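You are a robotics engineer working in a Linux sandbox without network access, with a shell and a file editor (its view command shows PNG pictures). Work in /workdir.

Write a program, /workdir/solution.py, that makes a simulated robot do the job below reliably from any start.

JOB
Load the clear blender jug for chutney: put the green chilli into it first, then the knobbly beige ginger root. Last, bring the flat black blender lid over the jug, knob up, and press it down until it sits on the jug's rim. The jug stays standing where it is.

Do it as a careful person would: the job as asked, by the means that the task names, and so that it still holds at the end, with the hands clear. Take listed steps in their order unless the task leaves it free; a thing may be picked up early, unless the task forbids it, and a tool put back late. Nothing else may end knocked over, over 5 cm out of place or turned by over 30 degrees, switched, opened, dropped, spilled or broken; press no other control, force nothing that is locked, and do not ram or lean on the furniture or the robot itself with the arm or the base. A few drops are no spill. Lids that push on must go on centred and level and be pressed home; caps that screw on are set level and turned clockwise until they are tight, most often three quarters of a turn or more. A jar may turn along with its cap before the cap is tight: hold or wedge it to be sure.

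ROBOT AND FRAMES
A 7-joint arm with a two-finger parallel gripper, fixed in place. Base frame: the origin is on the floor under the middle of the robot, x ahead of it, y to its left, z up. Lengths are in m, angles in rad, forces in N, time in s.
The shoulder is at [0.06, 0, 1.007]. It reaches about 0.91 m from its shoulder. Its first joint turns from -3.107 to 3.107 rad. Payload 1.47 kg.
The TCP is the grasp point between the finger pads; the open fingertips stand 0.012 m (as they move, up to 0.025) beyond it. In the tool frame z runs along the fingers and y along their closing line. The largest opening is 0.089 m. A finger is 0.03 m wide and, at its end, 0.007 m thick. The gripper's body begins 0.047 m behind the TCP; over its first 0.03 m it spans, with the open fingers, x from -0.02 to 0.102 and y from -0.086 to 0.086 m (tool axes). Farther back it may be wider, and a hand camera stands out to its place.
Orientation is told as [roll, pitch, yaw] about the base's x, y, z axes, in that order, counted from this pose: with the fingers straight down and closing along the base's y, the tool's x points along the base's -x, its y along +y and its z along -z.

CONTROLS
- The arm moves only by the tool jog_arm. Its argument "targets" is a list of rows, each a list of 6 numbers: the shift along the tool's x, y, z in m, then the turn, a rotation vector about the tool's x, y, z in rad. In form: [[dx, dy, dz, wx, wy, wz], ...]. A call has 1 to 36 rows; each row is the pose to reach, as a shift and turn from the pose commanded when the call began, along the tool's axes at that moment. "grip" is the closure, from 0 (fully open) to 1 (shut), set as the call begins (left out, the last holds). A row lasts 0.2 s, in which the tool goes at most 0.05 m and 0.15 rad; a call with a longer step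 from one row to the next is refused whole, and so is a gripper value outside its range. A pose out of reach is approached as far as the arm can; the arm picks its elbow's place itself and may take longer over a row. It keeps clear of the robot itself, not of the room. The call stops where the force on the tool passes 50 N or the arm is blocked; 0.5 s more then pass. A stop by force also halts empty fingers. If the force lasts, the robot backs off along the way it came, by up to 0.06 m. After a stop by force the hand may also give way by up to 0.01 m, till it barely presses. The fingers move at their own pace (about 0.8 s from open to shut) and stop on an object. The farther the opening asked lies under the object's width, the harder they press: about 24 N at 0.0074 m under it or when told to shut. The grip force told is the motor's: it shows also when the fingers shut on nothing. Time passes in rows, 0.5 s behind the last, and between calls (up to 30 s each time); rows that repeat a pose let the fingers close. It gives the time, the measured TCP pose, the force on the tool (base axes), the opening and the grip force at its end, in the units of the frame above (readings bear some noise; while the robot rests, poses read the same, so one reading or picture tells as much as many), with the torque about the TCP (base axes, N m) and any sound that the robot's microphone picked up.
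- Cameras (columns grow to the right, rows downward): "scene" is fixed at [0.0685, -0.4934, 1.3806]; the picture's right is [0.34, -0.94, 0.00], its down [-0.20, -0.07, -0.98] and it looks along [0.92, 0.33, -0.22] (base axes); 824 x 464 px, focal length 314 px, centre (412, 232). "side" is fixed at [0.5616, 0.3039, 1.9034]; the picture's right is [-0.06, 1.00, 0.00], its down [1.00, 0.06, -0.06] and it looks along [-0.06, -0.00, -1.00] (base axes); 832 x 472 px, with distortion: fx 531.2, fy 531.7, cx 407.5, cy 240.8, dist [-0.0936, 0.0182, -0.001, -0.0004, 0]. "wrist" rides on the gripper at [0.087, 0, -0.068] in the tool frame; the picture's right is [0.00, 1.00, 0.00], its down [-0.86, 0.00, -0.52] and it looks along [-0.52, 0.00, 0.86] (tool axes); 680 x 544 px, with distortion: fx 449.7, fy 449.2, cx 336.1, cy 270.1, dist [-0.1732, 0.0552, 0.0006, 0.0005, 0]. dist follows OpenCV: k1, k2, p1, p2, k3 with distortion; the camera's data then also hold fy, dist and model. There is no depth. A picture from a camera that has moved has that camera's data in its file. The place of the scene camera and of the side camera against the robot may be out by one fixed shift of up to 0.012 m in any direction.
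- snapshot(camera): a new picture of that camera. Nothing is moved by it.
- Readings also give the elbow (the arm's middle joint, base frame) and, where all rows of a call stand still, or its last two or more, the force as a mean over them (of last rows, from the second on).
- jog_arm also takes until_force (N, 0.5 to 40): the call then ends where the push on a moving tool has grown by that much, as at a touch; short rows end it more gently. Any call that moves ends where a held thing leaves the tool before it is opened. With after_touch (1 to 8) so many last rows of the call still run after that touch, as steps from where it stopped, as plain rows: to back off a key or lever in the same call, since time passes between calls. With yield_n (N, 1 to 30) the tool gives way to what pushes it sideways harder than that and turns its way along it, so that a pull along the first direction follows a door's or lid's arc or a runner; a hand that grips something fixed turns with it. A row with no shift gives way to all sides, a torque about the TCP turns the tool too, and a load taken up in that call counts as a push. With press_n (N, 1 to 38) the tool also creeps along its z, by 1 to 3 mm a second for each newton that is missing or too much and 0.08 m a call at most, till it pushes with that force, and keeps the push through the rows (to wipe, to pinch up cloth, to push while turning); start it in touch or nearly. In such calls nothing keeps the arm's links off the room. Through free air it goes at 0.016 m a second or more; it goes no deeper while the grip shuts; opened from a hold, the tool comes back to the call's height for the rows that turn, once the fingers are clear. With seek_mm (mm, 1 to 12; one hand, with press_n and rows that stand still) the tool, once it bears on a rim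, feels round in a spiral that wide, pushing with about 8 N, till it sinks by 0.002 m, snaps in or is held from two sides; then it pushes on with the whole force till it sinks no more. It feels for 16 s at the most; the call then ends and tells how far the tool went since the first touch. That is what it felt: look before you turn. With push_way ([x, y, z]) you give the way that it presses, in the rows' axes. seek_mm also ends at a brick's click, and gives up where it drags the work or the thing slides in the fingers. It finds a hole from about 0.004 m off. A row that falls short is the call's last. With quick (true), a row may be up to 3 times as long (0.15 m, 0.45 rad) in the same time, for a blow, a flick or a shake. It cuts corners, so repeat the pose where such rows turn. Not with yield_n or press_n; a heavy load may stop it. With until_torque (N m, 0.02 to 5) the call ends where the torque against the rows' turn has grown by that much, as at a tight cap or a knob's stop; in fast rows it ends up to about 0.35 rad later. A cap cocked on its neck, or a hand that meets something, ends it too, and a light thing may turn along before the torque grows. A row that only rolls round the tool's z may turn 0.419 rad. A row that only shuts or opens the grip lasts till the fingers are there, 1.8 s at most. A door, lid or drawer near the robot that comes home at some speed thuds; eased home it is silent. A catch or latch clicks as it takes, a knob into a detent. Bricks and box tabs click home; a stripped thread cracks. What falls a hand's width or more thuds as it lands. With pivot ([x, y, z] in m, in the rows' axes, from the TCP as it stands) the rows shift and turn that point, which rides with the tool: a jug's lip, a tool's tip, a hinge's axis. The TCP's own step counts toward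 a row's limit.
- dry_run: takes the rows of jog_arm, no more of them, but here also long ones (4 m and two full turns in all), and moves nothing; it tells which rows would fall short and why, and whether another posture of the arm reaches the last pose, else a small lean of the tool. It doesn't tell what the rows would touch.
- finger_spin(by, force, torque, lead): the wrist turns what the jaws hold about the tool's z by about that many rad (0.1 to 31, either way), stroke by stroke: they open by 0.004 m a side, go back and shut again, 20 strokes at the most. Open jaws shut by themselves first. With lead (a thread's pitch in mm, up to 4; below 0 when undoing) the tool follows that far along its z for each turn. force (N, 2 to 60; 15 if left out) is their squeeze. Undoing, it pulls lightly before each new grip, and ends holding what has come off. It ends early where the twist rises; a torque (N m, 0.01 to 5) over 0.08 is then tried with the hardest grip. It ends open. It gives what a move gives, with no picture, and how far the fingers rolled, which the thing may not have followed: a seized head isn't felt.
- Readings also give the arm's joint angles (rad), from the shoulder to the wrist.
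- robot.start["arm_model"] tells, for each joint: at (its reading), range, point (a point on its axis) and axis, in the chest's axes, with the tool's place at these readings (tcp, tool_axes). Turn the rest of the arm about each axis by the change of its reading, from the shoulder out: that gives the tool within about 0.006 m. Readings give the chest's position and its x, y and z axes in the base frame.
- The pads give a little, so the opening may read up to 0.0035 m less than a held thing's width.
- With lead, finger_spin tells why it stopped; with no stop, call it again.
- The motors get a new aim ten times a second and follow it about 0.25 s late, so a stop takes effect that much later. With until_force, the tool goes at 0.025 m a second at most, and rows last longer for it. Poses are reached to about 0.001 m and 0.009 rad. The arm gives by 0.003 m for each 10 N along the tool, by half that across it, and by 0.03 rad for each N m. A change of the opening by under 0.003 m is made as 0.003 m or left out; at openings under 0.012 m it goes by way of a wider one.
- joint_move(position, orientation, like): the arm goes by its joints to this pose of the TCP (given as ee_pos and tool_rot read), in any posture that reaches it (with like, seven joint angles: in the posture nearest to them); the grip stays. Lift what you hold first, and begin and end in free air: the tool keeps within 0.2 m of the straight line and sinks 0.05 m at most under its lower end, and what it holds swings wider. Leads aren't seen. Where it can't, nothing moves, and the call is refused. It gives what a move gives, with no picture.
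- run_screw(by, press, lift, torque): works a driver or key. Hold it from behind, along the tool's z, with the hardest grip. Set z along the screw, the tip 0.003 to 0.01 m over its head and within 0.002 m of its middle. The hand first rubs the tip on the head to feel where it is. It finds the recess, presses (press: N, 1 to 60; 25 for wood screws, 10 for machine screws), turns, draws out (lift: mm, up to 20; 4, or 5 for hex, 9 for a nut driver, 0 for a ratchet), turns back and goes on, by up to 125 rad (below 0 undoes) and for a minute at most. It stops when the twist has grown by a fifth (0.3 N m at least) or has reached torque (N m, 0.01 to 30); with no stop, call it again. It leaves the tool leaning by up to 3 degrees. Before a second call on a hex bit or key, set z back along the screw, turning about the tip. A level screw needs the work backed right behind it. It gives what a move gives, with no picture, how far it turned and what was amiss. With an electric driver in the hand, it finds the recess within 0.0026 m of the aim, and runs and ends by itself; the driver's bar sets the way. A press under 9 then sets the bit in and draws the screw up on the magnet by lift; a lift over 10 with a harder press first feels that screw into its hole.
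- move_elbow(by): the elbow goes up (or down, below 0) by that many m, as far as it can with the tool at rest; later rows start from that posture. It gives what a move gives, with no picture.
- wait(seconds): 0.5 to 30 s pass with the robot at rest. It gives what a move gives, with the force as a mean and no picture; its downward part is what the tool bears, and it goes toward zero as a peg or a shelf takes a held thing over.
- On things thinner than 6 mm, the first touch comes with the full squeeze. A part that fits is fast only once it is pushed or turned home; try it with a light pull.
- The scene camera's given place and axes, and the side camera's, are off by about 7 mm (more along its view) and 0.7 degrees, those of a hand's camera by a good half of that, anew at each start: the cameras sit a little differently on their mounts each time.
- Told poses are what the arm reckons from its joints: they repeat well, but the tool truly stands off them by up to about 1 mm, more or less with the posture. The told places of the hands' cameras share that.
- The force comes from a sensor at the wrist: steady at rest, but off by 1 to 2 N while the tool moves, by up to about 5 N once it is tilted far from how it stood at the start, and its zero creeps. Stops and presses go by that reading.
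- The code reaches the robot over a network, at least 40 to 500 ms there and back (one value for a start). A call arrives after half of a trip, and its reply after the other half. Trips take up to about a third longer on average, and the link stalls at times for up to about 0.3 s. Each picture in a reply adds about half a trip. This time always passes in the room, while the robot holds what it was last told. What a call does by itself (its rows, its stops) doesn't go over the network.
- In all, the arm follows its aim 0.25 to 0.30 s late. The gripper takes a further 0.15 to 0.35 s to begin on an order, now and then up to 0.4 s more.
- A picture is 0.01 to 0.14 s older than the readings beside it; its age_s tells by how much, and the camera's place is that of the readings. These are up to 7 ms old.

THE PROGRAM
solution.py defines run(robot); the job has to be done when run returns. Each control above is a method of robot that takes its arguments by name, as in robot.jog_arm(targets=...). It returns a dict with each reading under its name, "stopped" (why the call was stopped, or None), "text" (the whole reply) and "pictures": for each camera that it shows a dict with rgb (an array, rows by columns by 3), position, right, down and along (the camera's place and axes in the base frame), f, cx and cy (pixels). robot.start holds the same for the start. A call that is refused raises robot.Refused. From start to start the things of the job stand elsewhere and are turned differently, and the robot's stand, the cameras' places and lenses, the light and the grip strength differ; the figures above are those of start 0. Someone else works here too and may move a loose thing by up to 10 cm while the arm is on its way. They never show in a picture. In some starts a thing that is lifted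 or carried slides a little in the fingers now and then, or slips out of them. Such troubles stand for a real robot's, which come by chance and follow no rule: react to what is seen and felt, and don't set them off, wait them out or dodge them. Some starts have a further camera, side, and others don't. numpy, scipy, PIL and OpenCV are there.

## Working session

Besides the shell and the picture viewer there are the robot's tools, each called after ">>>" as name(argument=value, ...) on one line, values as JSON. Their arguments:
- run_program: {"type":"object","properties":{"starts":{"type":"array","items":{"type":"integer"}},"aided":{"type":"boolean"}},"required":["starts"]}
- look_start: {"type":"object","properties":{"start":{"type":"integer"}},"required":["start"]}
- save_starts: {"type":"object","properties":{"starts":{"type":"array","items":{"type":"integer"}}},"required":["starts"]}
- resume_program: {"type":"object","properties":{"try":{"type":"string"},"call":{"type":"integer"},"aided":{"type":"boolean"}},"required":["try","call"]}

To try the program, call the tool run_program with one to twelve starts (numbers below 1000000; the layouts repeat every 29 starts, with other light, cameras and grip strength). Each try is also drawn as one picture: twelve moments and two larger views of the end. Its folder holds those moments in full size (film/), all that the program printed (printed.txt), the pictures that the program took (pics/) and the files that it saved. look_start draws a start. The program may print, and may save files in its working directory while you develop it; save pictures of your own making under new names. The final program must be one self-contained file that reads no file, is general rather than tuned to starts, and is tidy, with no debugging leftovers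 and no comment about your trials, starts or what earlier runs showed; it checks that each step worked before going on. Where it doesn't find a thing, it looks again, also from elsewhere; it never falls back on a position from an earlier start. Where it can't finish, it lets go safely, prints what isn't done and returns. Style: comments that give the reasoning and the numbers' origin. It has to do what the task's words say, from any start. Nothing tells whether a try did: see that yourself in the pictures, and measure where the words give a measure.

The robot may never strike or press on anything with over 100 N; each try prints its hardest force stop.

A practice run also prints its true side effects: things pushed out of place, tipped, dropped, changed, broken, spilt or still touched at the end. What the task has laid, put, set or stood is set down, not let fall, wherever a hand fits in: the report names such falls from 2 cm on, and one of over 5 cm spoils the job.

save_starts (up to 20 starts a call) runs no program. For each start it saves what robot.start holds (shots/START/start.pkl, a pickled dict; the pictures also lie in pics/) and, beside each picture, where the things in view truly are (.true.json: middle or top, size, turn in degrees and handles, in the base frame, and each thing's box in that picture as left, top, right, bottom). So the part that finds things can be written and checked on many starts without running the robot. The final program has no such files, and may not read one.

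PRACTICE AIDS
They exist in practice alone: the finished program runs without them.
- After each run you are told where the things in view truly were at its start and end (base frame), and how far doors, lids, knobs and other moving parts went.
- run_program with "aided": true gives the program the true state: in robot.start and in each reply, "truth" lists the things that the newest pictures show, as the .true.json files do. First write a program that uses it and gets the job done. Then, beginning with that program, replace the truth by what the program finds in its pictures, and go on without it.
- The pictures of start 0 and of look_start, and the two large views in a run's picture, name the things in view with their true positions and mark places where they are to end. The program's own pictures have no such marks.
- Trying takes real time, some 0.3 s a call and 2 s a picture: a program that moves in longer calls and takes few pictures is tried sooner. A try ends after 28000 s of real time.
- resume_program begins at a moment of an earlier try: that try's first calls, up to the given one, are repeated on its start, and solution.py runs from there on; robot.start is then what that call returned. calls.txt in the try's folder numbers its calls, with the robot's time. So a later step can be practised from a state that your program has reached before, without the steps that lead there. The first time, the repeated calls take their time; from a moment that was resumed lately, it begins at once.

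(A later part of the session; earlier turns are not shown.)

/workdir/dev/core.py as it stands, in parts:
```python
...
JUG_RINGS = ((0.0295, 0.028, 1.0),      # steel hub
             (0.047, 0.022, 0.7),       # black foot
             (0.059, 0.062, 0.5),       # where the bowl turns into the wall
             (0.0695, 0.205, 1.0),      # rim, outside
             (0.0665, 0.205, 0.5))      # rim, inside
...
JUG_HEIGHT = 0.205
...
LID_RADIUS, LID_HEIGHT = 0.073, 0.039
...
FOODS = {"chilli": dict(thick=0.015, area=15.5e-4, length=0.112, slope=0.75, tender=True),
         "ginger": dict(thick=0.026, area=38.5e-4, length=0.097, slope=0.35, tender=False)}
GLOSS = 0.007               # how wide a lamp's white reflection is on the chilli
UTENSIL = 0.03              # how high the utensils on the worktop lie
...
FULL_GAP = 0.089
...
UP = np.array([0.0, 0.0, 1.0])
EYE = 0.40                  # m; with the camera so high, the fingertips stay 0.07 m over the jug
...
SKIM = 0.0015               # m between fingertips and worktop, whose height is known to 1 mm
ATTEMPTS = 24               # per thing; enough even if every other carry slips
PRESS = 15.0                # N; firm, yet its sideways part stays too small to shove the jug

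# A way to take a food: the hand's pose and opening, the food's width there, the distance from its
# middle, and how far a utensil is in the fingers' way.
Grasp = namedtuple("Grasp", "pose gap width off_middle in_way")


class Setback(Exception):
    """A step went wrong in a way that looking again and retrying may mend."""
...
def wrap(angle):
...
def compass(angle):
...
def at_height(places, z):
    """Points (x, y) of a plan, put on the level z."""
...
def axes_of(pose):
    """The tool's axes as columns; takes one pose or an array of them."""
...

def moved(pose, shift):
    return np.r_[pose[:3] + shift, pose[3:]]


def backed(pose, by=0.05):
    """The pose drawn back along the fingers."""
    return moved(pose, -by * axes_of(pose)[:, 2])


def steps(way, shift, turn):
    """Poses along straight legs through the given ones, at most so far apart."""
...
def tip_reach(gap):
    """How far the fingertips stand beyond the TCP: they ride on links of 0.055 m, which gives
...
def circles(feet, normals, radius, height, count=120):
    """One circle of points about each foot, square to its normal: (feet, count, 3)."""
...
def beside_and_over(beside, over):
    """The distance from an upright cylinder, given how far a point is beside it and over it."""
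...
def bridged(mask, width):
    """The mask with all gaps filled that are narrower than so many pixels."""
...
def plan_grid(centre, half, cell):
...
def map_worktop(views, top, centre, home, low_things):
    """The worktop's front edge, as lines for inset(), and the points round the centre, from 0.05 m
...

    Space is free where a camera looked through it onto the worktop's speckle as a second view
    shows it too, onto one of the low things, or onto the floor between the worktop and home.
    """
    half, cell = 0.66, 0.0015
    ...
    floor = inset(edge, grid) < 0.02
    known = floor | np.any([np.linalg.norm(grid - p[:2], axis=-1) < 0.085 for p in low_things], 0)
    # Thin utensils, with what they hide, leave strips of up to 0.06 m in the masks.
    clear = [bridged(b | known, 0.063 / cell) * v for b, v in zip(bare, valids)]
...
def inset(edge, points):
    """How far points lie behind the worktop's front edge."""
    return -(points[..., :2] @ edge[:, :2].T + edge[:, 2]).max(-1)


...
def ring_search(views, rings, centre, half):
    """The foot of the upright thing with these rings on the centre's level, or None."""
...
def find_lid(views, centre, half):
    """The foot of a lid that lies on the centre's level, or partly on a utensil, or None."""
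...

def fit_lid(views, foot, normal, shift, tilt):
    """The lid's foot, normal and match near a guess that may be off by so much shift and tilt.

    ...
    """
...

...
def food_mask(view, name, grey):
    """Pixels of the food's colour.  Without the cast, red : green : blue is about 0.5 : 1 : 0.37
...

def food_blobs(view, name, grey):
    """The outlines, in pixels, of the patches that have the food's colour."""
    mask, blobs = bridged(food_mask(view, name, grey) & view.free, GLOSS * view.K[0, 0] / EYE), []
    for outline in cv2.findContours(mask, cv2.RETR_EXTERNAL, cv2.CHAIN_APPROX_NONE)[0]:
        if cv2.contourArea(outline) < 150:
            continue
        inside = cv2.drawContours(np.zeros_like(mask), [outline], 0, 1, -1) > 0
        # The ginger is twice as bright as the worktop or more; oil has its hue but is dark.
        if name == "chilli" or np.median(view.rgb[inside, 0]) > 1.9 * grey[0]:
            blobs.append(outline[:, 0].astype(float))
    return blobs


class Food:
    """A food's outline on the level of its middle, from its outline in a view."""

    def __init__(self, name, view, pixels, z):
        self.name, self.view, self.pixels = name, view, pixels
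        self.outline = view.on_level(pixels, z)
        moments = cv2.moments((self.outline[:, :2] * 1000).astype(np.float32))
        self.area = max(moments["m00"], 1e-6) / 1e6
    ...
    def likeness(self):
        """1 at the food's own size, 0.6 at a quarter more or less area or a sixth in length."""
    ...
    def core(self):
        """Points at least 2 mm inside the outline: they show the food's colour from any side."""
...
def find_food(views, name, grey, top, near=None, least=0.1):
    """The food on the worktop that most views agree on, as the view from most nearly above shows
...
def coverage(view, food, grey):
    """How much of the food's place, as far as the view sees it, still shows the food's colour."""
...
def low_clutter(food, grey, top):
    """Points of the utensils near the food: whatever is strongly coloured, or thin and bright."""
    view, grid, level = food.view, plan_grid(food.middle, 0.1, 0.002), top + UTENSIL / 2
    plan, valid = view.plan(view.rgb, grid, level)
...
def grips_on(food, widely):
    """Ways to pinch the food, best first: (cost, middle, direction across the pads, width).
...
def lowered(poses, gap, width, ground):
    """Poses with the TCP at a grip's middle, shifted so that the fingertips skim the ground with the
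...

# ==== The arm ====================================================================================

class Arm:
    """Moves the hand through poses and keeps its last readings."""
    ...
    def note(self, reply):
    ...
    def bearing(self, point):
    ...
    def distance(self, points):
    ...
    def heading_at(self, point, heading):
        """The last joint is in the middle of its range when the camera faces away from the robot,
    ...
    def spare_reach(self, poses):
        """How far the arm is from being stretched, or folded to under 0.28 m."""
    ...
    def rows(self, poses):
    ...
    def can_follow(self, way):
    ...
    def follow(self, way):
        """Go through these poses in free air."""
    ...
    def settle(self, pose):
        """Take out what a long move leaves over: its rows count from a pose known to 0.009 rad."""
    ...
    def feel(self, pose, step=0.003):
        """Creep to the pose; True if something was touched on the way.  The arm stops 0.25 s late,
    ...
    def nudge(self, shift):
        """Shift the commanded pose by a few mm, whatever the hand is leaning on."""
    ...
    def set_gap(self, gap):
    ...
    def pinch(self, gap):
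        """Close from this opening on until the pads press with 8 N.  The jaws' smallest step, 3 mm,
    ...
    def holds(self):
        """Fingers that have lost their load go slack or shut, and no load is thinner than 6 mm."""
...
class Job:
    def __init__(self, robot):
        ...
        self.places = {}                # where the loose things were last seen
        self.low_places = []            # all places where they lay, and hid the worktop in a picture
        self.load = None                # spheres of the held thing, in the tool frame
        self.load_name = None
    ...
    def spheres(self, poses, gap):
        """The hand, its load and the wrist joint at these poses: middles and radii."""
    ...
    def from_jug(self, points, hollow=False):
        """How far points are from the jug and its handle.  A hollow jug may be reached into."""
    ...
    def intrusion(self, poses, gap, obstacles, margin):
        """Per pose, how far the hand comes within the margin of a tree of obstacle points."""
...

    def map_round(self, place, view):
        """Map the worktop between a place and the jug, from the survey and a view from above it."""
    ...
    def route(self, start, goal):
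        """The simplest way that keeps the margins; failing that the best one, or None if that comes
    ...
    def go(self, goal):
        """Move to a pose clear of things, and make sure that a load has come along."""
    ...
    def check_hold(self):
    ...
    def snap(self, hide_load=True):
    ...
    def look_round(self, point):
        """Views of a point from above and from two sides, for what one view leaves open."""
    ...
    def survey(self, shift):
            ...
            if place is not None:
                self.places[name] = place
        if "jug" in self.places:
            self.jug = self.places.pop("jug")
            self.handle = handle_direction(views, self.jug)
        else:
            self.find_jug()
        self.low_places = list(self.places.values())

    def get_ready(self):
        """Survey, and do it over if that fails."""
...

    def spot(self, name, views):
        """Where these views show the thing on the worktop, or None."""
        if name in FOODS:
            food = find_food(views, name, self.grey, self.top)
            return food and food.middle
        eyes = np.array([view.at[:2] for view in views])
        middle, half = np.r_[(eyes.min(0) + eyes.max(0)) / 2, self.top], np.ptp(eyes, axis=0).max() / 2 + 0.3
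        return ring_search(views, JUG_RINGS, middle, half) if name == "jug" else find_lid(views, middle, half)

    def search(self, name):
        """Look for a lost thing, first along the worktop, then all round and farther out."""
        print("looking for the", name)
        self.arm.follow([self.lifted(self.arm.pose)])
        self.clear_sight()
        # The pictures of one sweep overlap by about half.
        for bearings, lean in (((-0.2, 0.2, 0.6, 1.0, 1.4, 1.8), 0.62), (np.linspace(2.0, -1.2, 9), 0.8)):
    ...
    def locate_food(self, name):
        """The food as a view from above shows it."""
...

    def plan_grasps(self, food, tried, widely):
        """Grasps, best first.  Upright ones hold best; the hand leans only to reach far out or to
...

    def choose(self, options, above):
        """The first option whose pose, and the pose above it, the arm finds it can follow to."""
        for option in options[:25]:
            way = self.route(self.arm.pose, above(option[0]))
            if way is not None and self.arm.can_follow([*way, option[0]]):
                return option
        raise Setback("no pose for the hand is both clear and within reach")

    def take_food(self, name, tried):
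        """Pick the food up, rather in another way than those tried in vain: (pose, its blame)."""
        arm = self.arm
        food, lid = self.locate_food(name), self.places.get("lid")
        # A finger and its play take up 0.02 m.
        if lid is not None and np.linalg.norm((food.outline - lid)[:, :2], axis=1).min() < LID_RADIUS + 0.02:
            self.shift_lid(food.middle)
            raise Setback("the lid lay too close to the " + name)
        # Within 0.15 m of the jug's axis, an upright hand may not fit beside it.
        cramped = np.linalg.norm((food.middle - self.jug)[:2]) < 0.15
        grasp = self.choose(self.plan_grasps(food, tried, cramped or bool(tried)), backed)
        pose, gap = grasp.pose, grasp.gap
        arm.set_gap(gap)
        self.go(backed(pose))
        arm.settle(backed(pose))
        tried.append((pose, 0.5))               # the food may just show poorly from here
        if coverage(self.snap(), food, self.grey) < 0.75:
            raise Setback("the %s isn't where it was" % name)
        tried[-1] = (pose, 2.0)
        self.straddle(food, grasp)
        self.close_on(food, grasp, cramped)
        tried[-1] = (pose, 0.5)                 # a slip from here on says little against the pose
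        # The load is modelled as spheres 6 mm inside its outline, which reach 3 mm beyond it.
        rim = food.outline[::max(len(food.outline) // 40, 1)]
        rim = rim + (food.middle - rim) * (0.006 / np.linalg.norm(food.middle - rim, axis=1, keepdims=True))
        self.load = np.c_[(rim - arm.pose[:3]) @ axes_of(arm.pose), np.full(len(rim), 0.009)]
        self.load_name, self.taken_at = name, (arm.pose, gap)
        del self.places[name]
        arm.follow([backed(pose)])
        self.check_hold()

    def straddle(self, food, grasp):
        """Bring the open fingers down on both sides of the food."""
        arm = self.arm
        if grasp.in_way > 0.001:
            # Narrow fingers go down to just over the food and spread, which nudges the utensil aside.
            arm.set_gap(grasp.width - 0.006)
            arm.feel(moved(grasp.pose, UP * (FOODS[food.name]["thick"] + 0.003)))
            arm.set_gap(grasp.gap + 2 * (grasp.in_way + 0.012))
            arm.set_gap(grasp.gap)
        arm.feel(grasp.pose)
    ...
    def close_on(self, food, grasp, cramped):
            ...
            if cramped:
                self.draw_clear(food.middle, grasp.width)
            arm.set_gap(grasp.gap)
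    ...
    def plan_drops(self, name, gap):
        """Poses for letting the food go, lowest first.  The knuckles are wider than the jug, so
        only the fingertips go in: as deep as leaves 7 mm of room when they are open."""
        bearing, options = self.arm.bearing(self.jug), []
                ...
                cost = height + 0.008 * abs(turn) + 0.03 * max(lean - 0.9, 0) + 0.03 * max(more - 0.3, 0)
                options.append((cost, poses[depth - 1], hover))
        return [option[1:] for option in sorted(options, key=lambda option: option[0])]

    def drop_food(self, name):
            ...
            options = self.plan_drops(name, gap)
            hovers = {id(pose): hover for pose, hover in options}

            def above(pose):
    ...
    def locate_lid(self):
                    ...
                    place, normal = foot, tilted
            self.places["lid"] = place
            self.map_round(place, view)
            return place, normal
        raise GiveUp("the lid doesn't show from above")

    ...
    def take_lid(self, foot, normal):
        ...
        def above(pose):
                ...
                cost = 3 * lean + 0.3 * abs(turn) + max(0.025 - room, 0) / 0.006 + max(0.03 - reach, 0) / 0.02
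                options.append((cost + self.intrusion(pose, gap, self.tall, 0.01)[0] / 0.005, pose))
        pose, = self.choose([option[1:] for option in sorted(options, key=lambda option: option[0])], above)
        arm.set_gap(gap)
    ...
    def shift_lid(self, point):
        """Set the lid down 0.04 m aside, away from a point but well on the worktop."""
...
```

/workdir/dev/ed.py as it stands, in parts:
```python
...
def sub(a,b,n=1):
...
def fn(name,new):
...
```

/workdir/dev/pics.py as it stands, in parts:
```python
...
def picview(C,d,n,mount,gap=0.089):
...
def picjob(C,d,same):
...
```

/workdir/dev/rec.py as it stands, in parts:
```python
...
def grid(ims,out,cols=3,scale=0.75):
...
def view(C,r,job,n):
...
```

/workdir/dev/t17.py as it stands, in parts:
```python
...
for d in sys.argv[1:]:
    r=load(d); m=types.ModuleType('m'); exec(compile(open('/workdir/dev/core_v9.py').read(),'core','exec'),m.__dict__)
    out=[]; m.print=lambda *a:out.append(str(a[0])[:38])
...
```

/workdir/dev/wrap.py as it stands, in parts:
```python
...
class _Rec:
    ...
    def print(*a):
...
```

View /workdir/v/m.png

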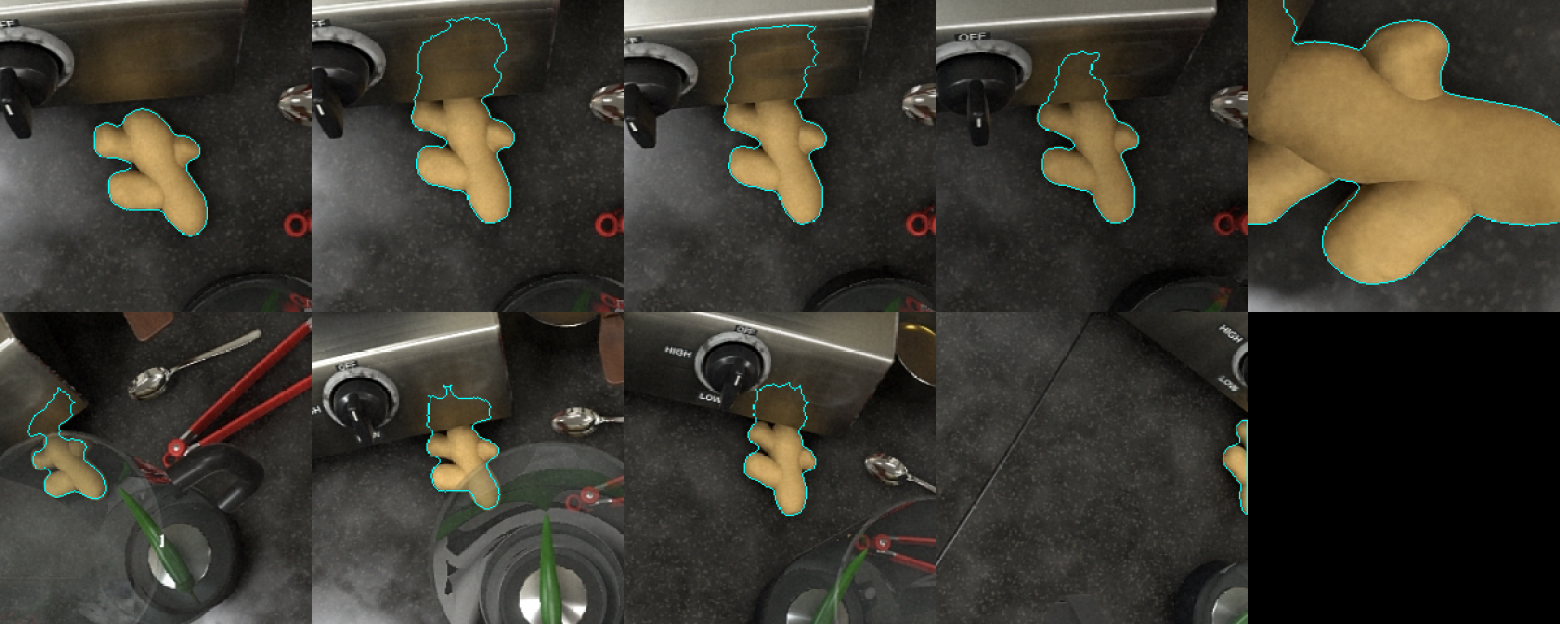

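```bash
cd /workdir/dev && cat > e4.py <<'E'
from ed import *
import shutil; shutil.copy('core_v9.py','core.py')

sub('''PRESS = 15.0                # N; firm, yet its sideways part stays too small to shove the jug
''','''PRESS = 15.0                # N; firm, yet its sideways part stays too small to shove the jug
DETOUR = 3.0                # the cost of not taking a food at once; sound grasps cost less
''')
sub('''# A way to take a food: the hand's pose and opening, the food's width there, the distance from its
# middle, and how far a utensil is in the fingers' way.
Grasp = namedtuple("Grasp", "pose gap width off_middle in_way")
''','''# A way to take a food: the hand's pose and opening, the food's width there, how far a utensil is in
# the fingers' way, and whether the grip is a makeshift that only serves to draw it into the open.
Grasp = namedtuple("Grasp", "pose gap width in_way makeshift")
# A way to push a food: the hand's pose behind it, its opening, and its shift from there.
Push = namedtuple("Push", "pose gap shift")
''')

sub('''    shows it too, onto one of the low things, or onto the floor between the worktop and home.
''','''    shows it too, into the outline of a low thing, or onto the floor between the worktop and home.
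''')
sub('''    known = floor | np.any([np.linalg.norm(grid - p[:2], axis=-1) < 0.085 for p in low_things], 0)
''','''    known = floor | np.any([inset(ConvexHull(thing[:, :2]).equations, grid) > 0 for thing in low_things], 0)
''')
sub('''    """How far points lie behind the worktop's front edge."""
''','''    """How far points lie behind the lines of a convex edge."""
''')

fn('food_blobs','''
def food_blobs(view, name, grey):
    """The outlines, in pixels, of the patches that have the food's colour."""
    def outlines(mask):
        mask = bridged(mask, GLOSS * view.K[0, 0] / EYE)
        found = cv2.findContours(mask, cv2.RETR_EXTERNAL, cv2.CHAIN_APPROX_NONE)[0]
        return [outline for outline in found if cv2.contourArea(outline) >= 150]

    blobs, light = [], cv2.GaussianBlur(view.rgb[..., 1], (0, 0), 0.8)
    for outline in outlines(food_mask(view, name, grey) & view.free):
        inside = cv2.drawContours(np.zeros_like(light), [outline], 0, 1, -1) > 0
        # The ginger is twice as bright as the worktop or more; oil has its hue but is dark.
        if name == "chilli" or np.median(view.rgb[inside, 0]) > 1.9 * grey[0]:
            blobs.append(outline)
        # Its image in the stove's steel front may join it, and is half as bright as the ginger.
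        bright = inside & (light > 0.6 * np.percentile(light[inside], 75))
        if name == "ginger" and bright.sum() < 0.85 * inside.sum() and light[bright].mean() > 2.5 * grey[1]:
            blobs += outlines(bright)
    return [outline[:, 0].astype(float) for outline in blobs]
''')
sub("plan_grid(food.middle, 0.1, 0.002), top + UTENSIL / 2","plan_grid(food.middle, 0.15, 0.002), top + UTENSIL / 2")

sub('''

# ==== The arm ====''','''

def behind_food(food, angles, way, lane):
    """Poses, one for each set of angles, in which shut fingers skim the ground 6 mm behind the food,
    ready to push it this way and so far to the left of its middle; and how far each finger's slope
    hangs over its toe, the part that meets the food's flank."""
    thick, left = FOODS[food.name]["thick"], np.cross(UP, way)
    poses = np.c_[np.zeros((len(angles), 3)), angles]
    # The four edges of the shut fingers, which thicken by 1 mm in 4 on either side.
    edges = np.array([(x, y * (0.007 + up / 4), tip_reach(0) - up)
                      for x in (-0.015, 0.015) for y in (-1, 1) for up in np.arange(0, 0.04, 0.002)])
    points = edges @ axes_of(poses).transpose(0, 2, 1)
    rise = SKIM - points[..., 2].min(1)
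    ahead, aside, height = points @ way, points @ left, points[..., 2] + rise[:, None]
    toe, beside = height < 0.6 * thick, height < thick + 0.003
    toe_front, front = (np.where(part, ahead, -1).max(1, keepdims=True) for part in (toe, beside))
    leading = toe & (ahead > toe_front - 0.003)
    across = lane - (aside * leading).sum(1, keepdims=True) / leading.sum(1, keepdims=True)
    x, y = (food.outline - food.middle) @ way, (food.outline - food.middle) @ left - across
    in_lane = ((y > np.where(beside, aside, 1).min(1, keepdims=True) - 0.005)
               & (y < np.where(beside, aside, -1).max(1, keepdims=True) + 0.005))
    along = np.where(in_lane, x, 1).min(1, keepdims=True) - 0.006 - front
    poses[:, :3] = food.middle + along * way + across * left + (rise[:, None] - thick / 2) * UP
    return poses, (front - toe_front)[:, 0]


# ==== The arm ====''')

sub('''        self.low_places = []            # all places where they lay, and hid the worktop in a picture
''','''        self.low_things = []            # their outlines, wherever they hid the worktop in a picture
''')
fn('map_round','''
    def map_round(self, place, views):
        """Map the worktop between a place and the jug, from the survey and views from above it."""
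        self.edge, tall = map_worktop([*self.views, *views], self.top, (place + self.jug) / 2, self.arm.shoulder,
                                      self.low_things)
        self.tall = cKDTree(tall[self.from_jug(tall) > 0.03])     # the jug is known better

    def from_tall(self, places):
        """How far places on the worktop are from the tall things, at the height of the hand's body."""
        return self.tall.query(at_height(places[..., :2], self.top + 0.09))[0]

    def crowding(self, places):
        """How ill a food lies there for being picked up: 1 for each 0.02 m that an open, upright hand
        lacks from the jug, the lid, the tall things, the worktop's edge or the end of the arm's reach."""
        lacks = [0.17 - np.linalg.norm((places - self.jug)[..., :2], axis=-1), 0.11 - self.from_tall(places),
                 0.07 - inset(self.edge, places), self.arm.distance(places) - 0.74]
        if "lid" in self.places:
            lacks.append(0.14 - np.linalg.norm((places - self.places["lid"])[..., :2], axis=-1))
        return np.maximum(lacks, 0).sum(0) / 0.02
''')
sub('''        self.low_places = list(self.places.values())
''','')
fn('spot','''
    def spot(self, name, views):
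        """Where these views show the thing on the worktop, or None."""
        if name in FOODS:
            food = find_food(views, name, self.grey, self.top)
            self.low_things += [food.outline] if food else []
            return food and food.middle
        eyes = np.array([view.at[:2] for view in views])
        middle, half = np.r_[(eyes.min(0) + eyes.max(0)) / 2, self.top], np.ptp(eyes, axis=0).max() / 2 + 0.3
        if name == "jug":
            return ring_search(views, JUG_RINGS, middle, half)
        foot = find_lid(views, middle, half)
        self.low_things += [] if foot is None else [lid_outline(foot)]
        return foot
''')
sub('''def fit_lid(views''','''def lid_outline(foot):
    """The worktop that the lid and its shadow hide in a slanting view."""
    return circles(foot[None], UP[None], LID_RADIUS + 0.012, 0, 24)[0]


def fit_lid(views''')
sub('''                    self.places[name] = place
                    self.map_round(place, view)
''','''                    self.places[name] = place
                    self.low_things.append(food.outline)
                    self.map_round(place, [view])
                    if self.from_tall(place) < 0.08:    # unseen worktop counts as tall, too
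                        self.map_round(place, [view, *self.look_round(place)])
''')
sub('''            self.places["lid"] = place
            self.map_round(place, view)
''','''            self.places["lid"] = place
            self.low_things.append(lid_outline(place))
            self.map_round(place, [view])
''')

fn('plan_grasps','''
    def plan_grasps(self, food, low, tried, cramped):
        """Grasps with their costs.  Upright ones hold best; the hand leans only to reach far out or
        to keep clear of things."""
        arm, thick, widely = self.arm, FOODS[food.name]["thick"], cramped or bool(tried)
        # Beyond the wider range of leans, the camera or the wrist would meet the worktop.
        leans = np.linspace(-0.6, 1.05, 12) if widely else np.linspace(-0.45, 0.9, 10)
        rolls, options = np.linspace(-0.2, 0.2, 5), []
        for (cost, middle, angle, width), slack in itertools.product(grips_on(food, widely), (0.02, 0.008)):
            gap = min(width + slack, FULL_GAP)
            headings = [arm.heading_at(middle, angle + flip) for flip in (0, np.pi)]
            poses = np.array([np.r_[middle, angles] for angles in itertools.product(rolls, leans, headings)])
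            poses, bite = lowered(poses, gap, width, food.middle[2] - thick / 2)
            # A grip near one end, or with one finger raised, won't carry; the ginger may even shoot out.
            makeshift = cramped & ((np.linalg.norm(middle - food.middle) > 0.025) | (abs(poses[:, 3]) > 0.05))
            # The costs are weighed so that 1 is as bad as a grip 0.02 m off the food's middle.
            costs = (cost + 0.7 * (slack < 0.01) + 4 * poses[:, 4] ** 2 + 10 * abs(poses[:, 3])
                     + DETOUR * makeshift * (food.name == "ginger"))
            for plan, blame in tried:
                if isinstance(plan, Grasp):
                    costs += blame * (0.5 + (abs(poses[:, 4:] - plan.pose[4:]) < [0.2, 0.6]).all(1))
            costs += np.where(bite > 0.002, self.strain([poses, backed(poses)], gap), np.inf)
            usable = np.flatnonzero(np.isfinite(costs))
            for k, in_way in zip(usable, self.intrusion(poses[usable], gap, low, 0.001)):
                if in_way < 0.001 or slack < 0.01:
                    grasp = Grasp(poses[k], gap, width, in_way, makeshift[k])
                    options.append((costs[k] + min(in_way / 0.001, 3), grasp))
        return options

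    def strain(self, stages, gap):
        """What it costs to turn the wrist far, to stretch the arm and to come close to things, for
        plans that each pass through one pose of every stage; infinite for those that can't be done."""
        arm = self.arm
        turn = abs(stages[0][:, 5] - [arm.bearing(pose) for pose in stages[0]])
        reach = np.min([arm.spare_reach(poses) for poses in stages], axis=0)
        room, crowded = np.full(len(turn), np.inf), np.zeros(len(turn))
        # The last joint turns by 3.1 rad either way; poses are reached to about 2 mm.
        usable = (turn < 2.9) & (reach > 0.004)
        for poses in stages:
            room[usable] = np.minimum(room[usable], self.room(poses[usable], gap))
            usable &= room > 0.004
            crowded[usable] = np.maximum(crowded[usable], self.intrusion(poses[usable], gap, self.tall, 0.01))
            usable &= crowded < 0.01
        costs = (0.2 * turn + 3 * np.maximum(turn - 2.3, 0) + np.maximum(0.02 - reach, 0) / 0.01
                 + (np.maximum(0.02 - room, 0) + crowded) / 0.005)
        return np.where(usable, costs, np.inf)

    def slides(self, food, low, lengths):
        """The shifts that take the food to a better place without running it into the jug or the lid
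        or near the edge: (the cost of that place and of utensils in the way, shift)."""
        now, outline = self.crowding(food.middle), food.outline[::5]
        for angle, length in itertools.product(np.linspace(0, 2 * np.pi, 24, endpoint=False), lengths):
            shifts = np.linspace(0, length, 9)[:, None] * compass(angle)
            crowding, swept = self.crowding(food.middle + shifts), outline + shifts[:, None]
            clear = np.minimum(self.from_things(swept), inset(self.edge, swept) - 0.02).min(1)
            if crowding[-1] < now - 0.7 and crowding.max() < now + 0.5 and clear.min() > min(clear[0], 0.005) - 0.002:
                yield crowding[-1] + 3 * (low.query(swept[1:])[0] < 0.003).any(1).mean(), shifts[-1]

    def plan_pushes(self, food, low, tried):
        """Pushes with their costs.  Shut fingers fit where open ones don't, and a food goes straight
        ahead of them the better, the nearer to its middle they meet it."""
        headings = self.arm.bearing(food.middle) + np.linspace(-2.8, 2.8, 15)
        angles = np.array(list(itertools.product(np.linspace(-0.4, 0.4, 5), np.linspace(-0.5, 0.75, 6), headings)))
        tilts, plans = 3 * angles[:, 1] ** 2 + 6 * angles[:, 0] ** 2, []
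        for (cost, shift), lane in itertools.product(self.slides(food, low, (0.045, 0.09)), (0, 0.012, -0.012)):
            way = shift / np.linalg.norm(shift)
            poses, overhang = behind_food(food, angles, way, lane)
            behind = (food.middle - poses[:, :3]) @ way
            costs = DETOUR + cost + tilts + abs(lane) / 0.015 + abs(behind) / 0.04 + overhang / 0.005
            for plan, blame in tried:
                if isinstance(plan, Push):
                    costs += blame * (0.5 + (np.linalg.norm((poses - plan.pose)[:, :2], axis=1) < 0.015))
            # The fingers go 0.01 m before the food starts to move.
            plans += [(c, Push(pose, 0.0, shift + 0.01 * way)) for c, pose in zip(costs[behind > 0], poses[behind > 0])]
        plans.sort(key=lambda plan: plan[0])
        options = []
        for start in range(0, len(plans), 500):
            costs, pushes = zip(*plans[start:start + 500])
            poses, shifts = np.array([p.pose for p in pushes]), np.array([p.shift for p in pushes])
            costs += self.strain([poses, *(moved(poses, share * shifts) for share in (1, 0.5)), backed(poses)], 0.0)
            usable = np.flatnonzero(np.isfinite(costs))
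            usable = usable[self.intrusion(poses[usable], 0.0, low, 0.002) == 0]
            options += [(costs[k], pushes[k]) for k in usable]
            # The rest can't be cheaper than the best so far.
            if len(options) > 25 and min(option[0] for option in options) < plans[start:][:500][-1][0]:
                break
        return options
''')
sub('''def moved(pose, shift):
    return np.r_[pose[:3] + shift, pose[3:]]
''','''def moved(pose, shift):
    return np.concatenate([pose[..., :3] + shift, pose[..., 3:]], -1)
''')
sub("-by * axes_of(pose)[:, 2])","-by * axes_of(pose)[..., 2])")
fn('room','''
    def from_things(self, points, hollow=False, lid=True):
        """How far points are from the jug and the lid."""
        clear = self.from_jug(points, hollow)
        if lid and "lid" in self.places:
            local = points - self.places["lid"]
            out = np.hypot(local[..., 0], local[..., 1]) - LID_RADIUS
            clear = np.minimum(clear, beside_and_over(out, local[..., 2] - LID_HEIGHT))
        return clear

    def room(self, poses, gap, hollow=False, lid=True):
        """Per pose, the hand's clearance from the jug and the lid."""
        points, radii = self.spheres(poses, gap)
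        if self.jug is None:
            return points[..., 2].min(1) - (self.top + JUG_HEIGHT)
        return (self.from_things(points, hollow, lid) - radii).min(1)
''')
fn('choose','''
    def choose(self, options, above):
        """Of (cost, plan) pairs, the cheapest plan whose pose, its first item, and the pose above that
        the arm finds it can follow to."""
        for _, plan in sorted(options, key=lambda option: option[0])[:25]:
            way = self.route(self.arm.pose, above(plan[0]))
            if way is not None and self.arm.can_follow([*way, plan[0]]):
                return plan
        raise Setback("no pose for the hand is both clear and within reach")
''')
sub('''options.append((cost, poses[depth - 1], hover))
        return [option[1:] for option in sorted(options, key=lambda option: option[0])]
''','''options.append((cost, (poses[depth - 1], hover)))
        return options
''')
sub('''"""Poses for letting the food go, lowest first.  The knuckles are wider than the jug, so
        only the fingertips go in: as deep as leaves 7 mm of room when they are open."""''',
'''"""Poses for letting the food go, and heights to come from, with their costs.  The knuckles are
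        wider than the jug, so only the fingertips go in: as deep as leaves them 7 mm of room when open."""''')
sub("hovers = {id(pose): hover for pose, hover in options}","hovers = {id(pose): hover for _, (pose, hover) in options}")
sub("0.01)[0] / 0.005, pose))\n        pose, = self.choose([option[1:] for option in sorted(options, key=lambda option: option[0])], above)",
    "0.01)[0] / 0.005, (pose,)))\n        pose, = self.choose(options, above)")

fn('take_food','''
    def take_food(self, name, tried):
        """Pick the food up, rather in another way than those tried in vain: (plan, its blame)."""
        arm = self.arm
        food, lid = self.locate_food(name), self.places.get("lid")
        # A finger and its play take up 0.02 m.
        if lid is not None and np.linalg.norm((food.outline - lid)[:, :2], axis=1).min() < LID_RADIUS + 0.02:
            self.shift_lid(food.middle)
            raise Setback("the lid lay too close to the " + name)
        low, cramped = cKDTree(low_clutter(food, self.grey, self.top)), self.crowding(food.middle) > 1
        options = self.plan_grasps(food, low, tried, cramped)
        if all(cost > DETOUR for cost, _ in options):
            options += self.plan_pushes(food, low, tried)
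        plan = self.choose(options, backed)
        arm.set_gap(plan.gap)
        self.go(backed(plan.pose))
        arm.settle(backed(plan.pose))
        tried.append((plan, 0.5))               # the food may just show poorly from here
        if coverage(self.snap(), food, self.grey) < 0.75:
            raise Setback("the %s isn't where it was" % name)
        tried[-1] = (plan, 2.0)
        if isinstance(plan, Push):
            self.push_clear(food, plan)
            raise Setback("the %s lay too cramped to be taken at once" % name)
        self.straddle(food, plan)
        self.close_on(food, plan, low)
        tried[-1] = (plan, 0.5)                 # a slip from here on says little against the pose
        # The load is modelled as spheres 6 mm inside its outline, which reach 3 mm beyond it.
        rim = food.outline[::max(len(food.outline) // 40, 1)]
        rim = rim + (food.middle - rim) * (0.006 / np.linalg.norm(food.middle - rim, axis=1, keepdims=True))
        self.load = np.c_[(rim - arm.pose[:3]) @ axes_of(arm.pose), np.full(len(rim), 0.009)]
        self.load_name, self.taken_at = name, (arm.pose, plan.gap)
        del self.places[name]
        arm.follow([backed(plan.pose)])
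        self.check_hold()

    def push_clear(self, food, push):
        """Bring the shut fingers down behind the food and push it, till they meet anything heavy."""
        arm = self.arm
        arm.feel(push.pose)
        if arm.pose[2] < push.pose[2] + 0.0025:
            arm.feel(moved(push.pose, push.shift), step=0.004)
            self.places[food.name] = food.middle + 0.8 * np.r_[(arm.pose - push.pose)[:2], 0]
            arm.follow([moved(arm.pose, 0.3 * (push.pose - arm.pose)[:3] + 0.003 * UP)])
        arm.follow([backed(arm.pose)])
''')
fn('close_on','''
    def close_on(self, food, grasp, low):
        """Shut the fingers on the food, and open them again unless the hold is fit to carry it."""
        arm = self.arm
        # A makeshift grip is a light one, as a hard one might shoot the food at the jug.
        if FOODS[food.name]["tender"] or grasp.makeshift:
            arm.pinch(grasp.width - 0.003)
        else:
            arm.set_gap(0)
        # The pads give by up to 3.5 mm; a much narrower gap means that the food has swung round.
        if grasp.makeshift or not (arm.holds() and -0.012 < arm.gap - grasp.width < 0.008):
            self.draw_clear(food, grasp, low)
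            arm.set_gap(grasp.gap)
            arm.follow([backed(arm.pose)])
            raise Setback("the %s has to be taken anew, by a better hold" % food.name)
''')
fn('draw_clear','''
    def draw_clear(self, food, grasp, low):
        """Draw what lies between the fingers 0.05 m toward the open, if it doesn't lie there already.
        The best way is along the closing line, as even a loose food is pushed along that."""
        arm, across = self.arm, compass(self.arm.pose[5] + np.pi / 2)
        # Fingers that have shut to less than the planned width have come down on the worktop.
        rise = UP * (0.002 + max(tip_reach(arm.gap) - tip_reach(grasp.width), 0))
        for _, shift in sorted(self.slides(food, low, [0.05]), key=lambda s: s[0] - abs(s[1] @ across) / 0.05):
            poses = np.array([moved(arm.pose, rise + share * shift) for share in (0.5, 1)])
            if np.isfinite(self.strain([poses, backed(poses)], grasp.gap)).all():
                arm.nudge(rise)
                arm.feel(poses[-1], step=0.005)
                return
''')
E
python e4.py && cat > t19.py <<'E'
from pics import *
import time
C=core(); d='039_start107'; job=picjob(C,d,'040_start107')
job.low_things=[]; [job.spot(n,job.views) for n in ('lid','chilli','ginger')]
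job.places.pop('chilli')
ims=[]
def draw(job,v,f,plans):
    grid_=C.plan_grid(f.middle,0.2,0.0008); im=v.plan(v.rgb,grid_,job.top+0.01)[0].copy()
    px=lambda q:tuple(int(a) for a in (q[:2]-grid_[0,0])/0.0008)
    for q in job.tall.data[abs(job.tall.data[:,2]-job.top-0.09)<0.003]: cv2.circle(im,px(q),1,(255,0,0),-1)
    for p in plans:
        pts,r=job.spheres(p.pose,p.gap)
        for q,s in zip(pts[0,:-1],r):
            if q[2]<job.top+0.03: cv2.circle(im,px(q),int(s/0.0008),(0,255,255),1)
            elif q[2]<job.top+0.17 and s>0.0075: cv2.circle(im,px(q),1,(0,150,255),-1)
        if isinstance(p,C.Push): cv2.arrowedLine(im,px(p.pose),px(p.pose[:3]+p.shift),(0,255,0),2)
    return im[::-1].copy()
for n in (68,167,207,263,334,336):
    v=picview(C,d,n,job.mount); f=C.find_food([v],'ginger',job.grey,job.top); job.places['ginger']=f.middle; job.low_things.append(f.outline); job.map_round(f.middle,[v])
    low=C.cKDTree(C.low_clutter(f,job.grey,job.top))
    t=time.time(); g=job.plan_grasps(f,low,[],job.crowding(f.middle)>1); t1=time.time(); p=job.plan_pushes(f,low,[]); t2=time.time()
    g.sort(key=lambda o:o[0]); p.sort(key=lambda o:o[0])
    print(n,np.round(f.middle,3),round(f.likeness(),2),job.crowding(f.middle).round(1),len(g),len(p),round(t1-t,1),round(t2-t1,1))
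    for c,x in g[:1]+p[:2]: print('   %.1f'%c,np.round(x.pose,3),[np.round(a,3) for a in x[1:]])
    ims.append(draw(job,v,f,[x for _,x in sorted(g+p,key=lambda o:o[0])[:1]])); job.low_things.pop()
grid(ims,'m.png',3,1.0)
E
python t19.py
```

```text
68 [0.502 0.432 0.815] 0.99 3.8 736 39 2.1 1.5Traceback (most recent call last):
    return bound(*args, **kwds)
numpy._core._exceptions._UFuncOutputCastingError: Cannot cast ufunc 'multiply' output from dtype('float64') to dtype('bool') with casting rule 'same_kind'

During handling of the above exception, another exception occurred:

Traceback (most recent call last):
  File "/workdir/dev/t19.py", line 24, in <module>
    for c,x in g[:1]+p[:2]: print('   %.1f'%c,np.round(x.pose,3),[np.round(a,3) for a in x[1:]])
                                                                  ~~~~~~~~^^^^^
numpy._core._exceptions._UFuncOutputCastingError: Cannot cast ufunc 'multiply' output from dtype('float64') to dtype('bool') with casting rule 'same_kind'
```

View /workdir/v/m.png

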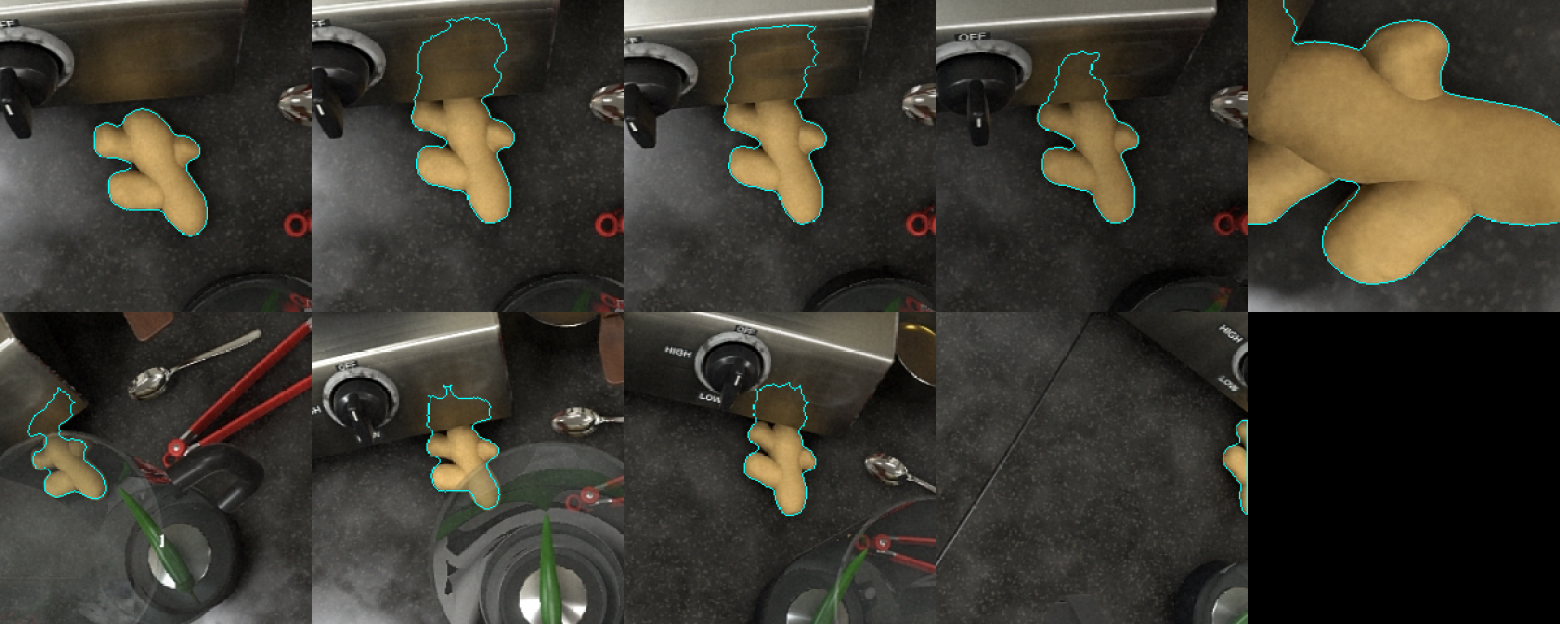

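```bash
cd /workdir/dev && sed -i 's/np.round(a,3) for a in x/np.round(a*1.0,3).tolist() for a in x/' t19.py && python t19.py
```

```text
68 [0.502 0.432 0.815] 0.99 3.8 736 39 2.1 1.5
   4.4 [ 0.487  0.452  0.827  0.    -0.45   2.477] [0.074, 0.066, 0.0, 0.0]
   10.1 [ 0.559  0.456  0.832  0.    -0.5    3.174] [0.0, [-0.097, -0.026, 0.0]]
   10.5 [ 0.561  0.433  0.832  0.2   -0.5    2.374] [0.0, [-0.1, 0.0, 0.0]]
167 [0.547 0.446 0.815] 0.99 5.1 112 0 1.7 1.7
   9.9 [ 0.516  0.47   0.831 -0.1    0.75  -0.431] [0.082, 0.062, 0.0, 1.0]
207 [0.569 0.45  0.815] 1.0 6.0 33 0 1.7 1.8
   10.6 [ 0.534  0.468  0.831 -0.1    0.75  -0.26 ] [0.083, 0.063, 0.0, 1.0]
263 [0.587 0.456 0.815] 0.99 6.0 9 0 1.6 0.8
   13.6 [ 0.55   0.47   0.828 -0.1    1.05  -0.145] [0.081, 0.061, 0.0, 1.0]
334 [0.595 0.461 0.815] 0.65 5.4 0 0 1.6 0.4
336 [0.594 0.46  0.815] 0.62 5.0 6 0 1.6 0.4
   13.8 [0.558 0.453 0.829 0.2   1.05  0.011] [0.089, 0.07, 0.0, 1.0]
```

View /workdir/v/m.png

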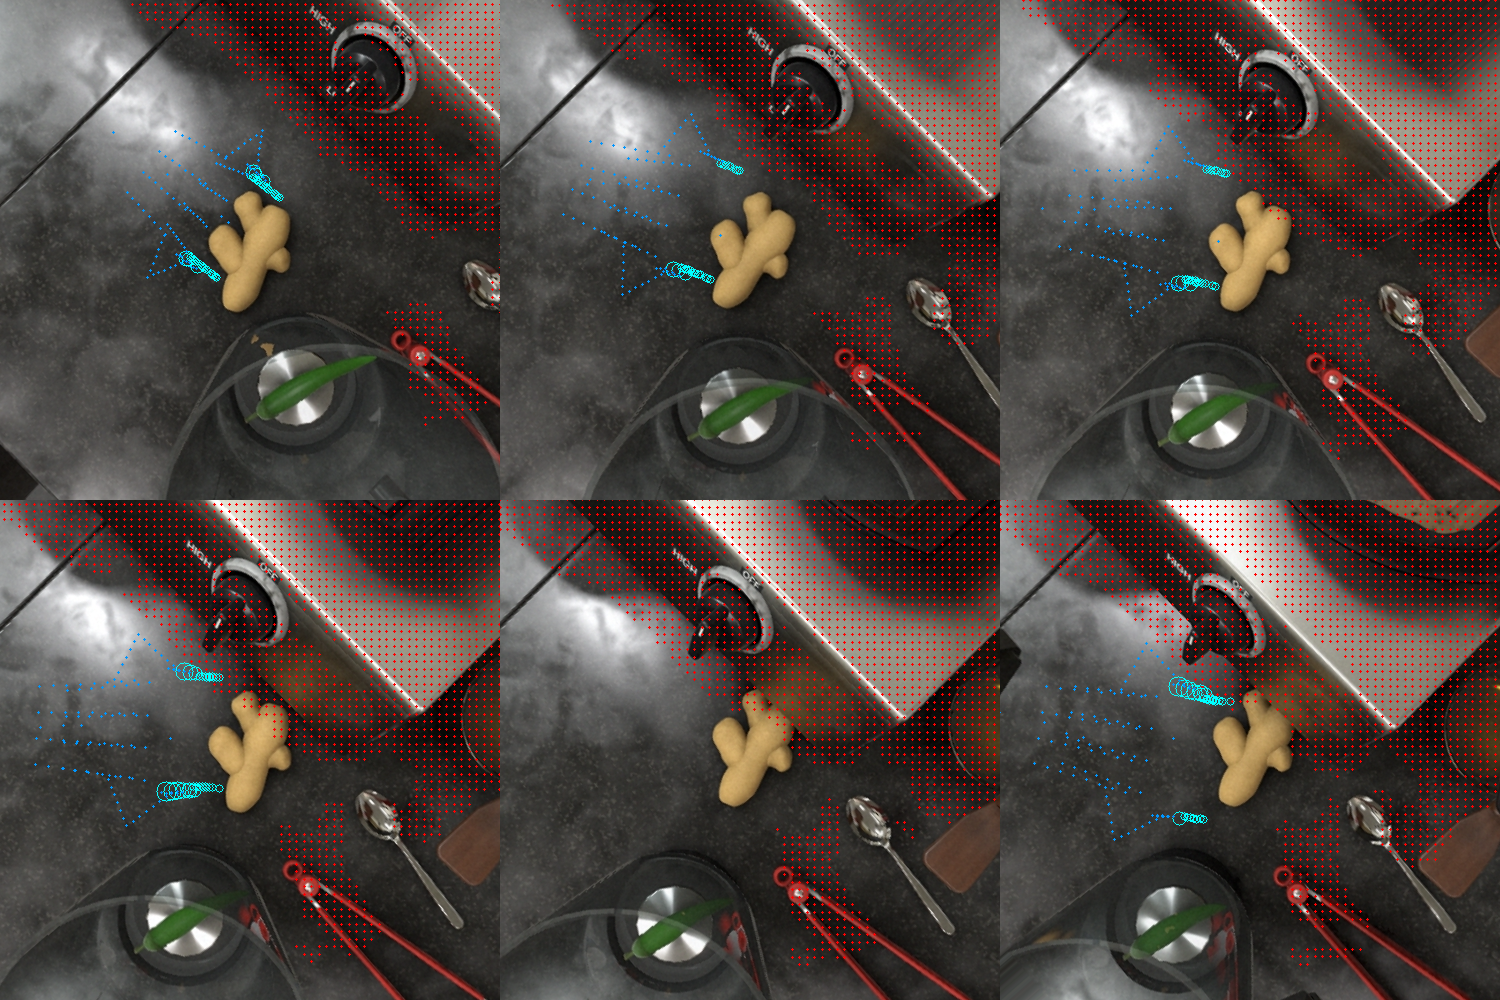

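```bash
cd /workdir/dev && cat > hook_drag.py <<'E'

# ---- dev experiment: press on top and slide
def run(robot):
    job = Job(robot); job.get_ready(); arm = job.arm
    for name, lean, press, ang in (("ginger", 0.0, 3, 0), ("ginger", 0.6, 3, 3.14), ("ginger", 0.6, 6, 1.57), ("ginger", -0.45, 6, -1.57),
                                   ("chilli", 0.0, 3, 0), ("chilli", 0.6, 3, 3.14), ("chilli", 0.6, 6, 1.57), ("chilli", -0.45, 6, -1.57)):
        food = job.locate_food(name)
        core = food.core(); poly = (food.outline[:, :2] * 1000).astype(np.float32)
        spot = max(core, key=lambda p: cv2.pointPolygonTest(poly, tuple(1000 * p[:2]), True) - 150 * np.linalg.norm(p - food.middle))
        pose = np.r_[spot[:2], job.top + FOODS[name]["thick"], 0, lean, arm.bearing(spot)]
        pose = moved(pose, -axes_of(pose) @ [-0.015 * np.sign(lean), 0, tip_reach(0)])
        arm.set_gap(0); job.go(moved(pose, 0.03 * UP)); arm.settle(moved(pose, 0.03 * UP))
        t = arm.feel(moved(pose, -0.008 * UP), step=0.0015)
        print("touch", t, round(arm.pose[2] - pose[2], 4))
        job.snap()
        goal = moved(arm.pose, 0.04 * compass(pose[5] + ang))
        arm.note(robot.jog_arm(targets=arm.rows(steps([arm.pose, goal], 0.005, 0.03)), press_n=press, push_way=(axes_of(arm.pose).T @ -UP).tolist()))
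        job.snap()
        arm.follow([moved(arm.pose, 0.04 * UP)])
        new = job.locate_food(name)
        print("RESULT", name, lean, press, ang, np.round(goal[:2] - pose[:2], 3), np.round(new.middle - food.middle, 3)[:2], round(wrap(2 * (new.angle - food.angle)) / 2, 2))
E
cat core.py hook_drag.py wrap.py > ../solution.py
```

```text
(no output)
```

>>> run_program(starts=[70], aided=true)

```text
start 70: the program crashed; ended at 56 s after 28 calls; force stops 0; side effects: none; picture: runs/041_start70/film.png
truly, at the start (base frame, m): chilli middle [0.319, 0.393, 0.81], turned 127.0 degrees; blender jug middle [0.555, 0.379, 0.903], turned -45.0 degrees; ginger root middle [0.259, 0.675, 0.814], turned -93.0 degrees; blender lid middle [0.644, 0.106, 0.819], turned 171.0 degrees
truly, at the end (base frame, m): chilli middle [0.319, 0.393, 0.81], turned 127.0 degrees; blender jug middle [0.555, 0.379, 0.903], turned -45.0 degrees; ginger root middle [0.259, 0.675, 0.814], turned -93.0 degrees; blender lid middle [0.644, 0.106, 0.819], turned 171.0 degrees; dinner plate middle [0.475, 0.797, 0.922], turned -45.0 degrees; right burner knob middle [0.574, 0.611, 0.881], turned to 0.0 degrees (shut 0.0, open 170.0); drip tray middle [0.708, 0.746, 0.905], turned -25.0 degrees
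truly, parts that move: right burner knob turns from 0 (shut) to 170 (open) degrees: 0 at the start, 0 to 0 on the way, 0 at the end
Traceback (most recent call last):
  File "solution.py", line 1783, in run
    try: _run(rec)
         ~~~~^^^^^
  File "solution.py", line 1747, in run
    arm.follow([moved(arm.pose, 0.04 * UP)])
    ~~~~~~~~~~^^^^^^^^^^^^^^^^^^^^^^^^^^^^^^
  File "solution.py", line 767, in follow
    raise Setback("the arm fell short of a pose")
<run_path>.Setback: the arm fell short of a pose
```

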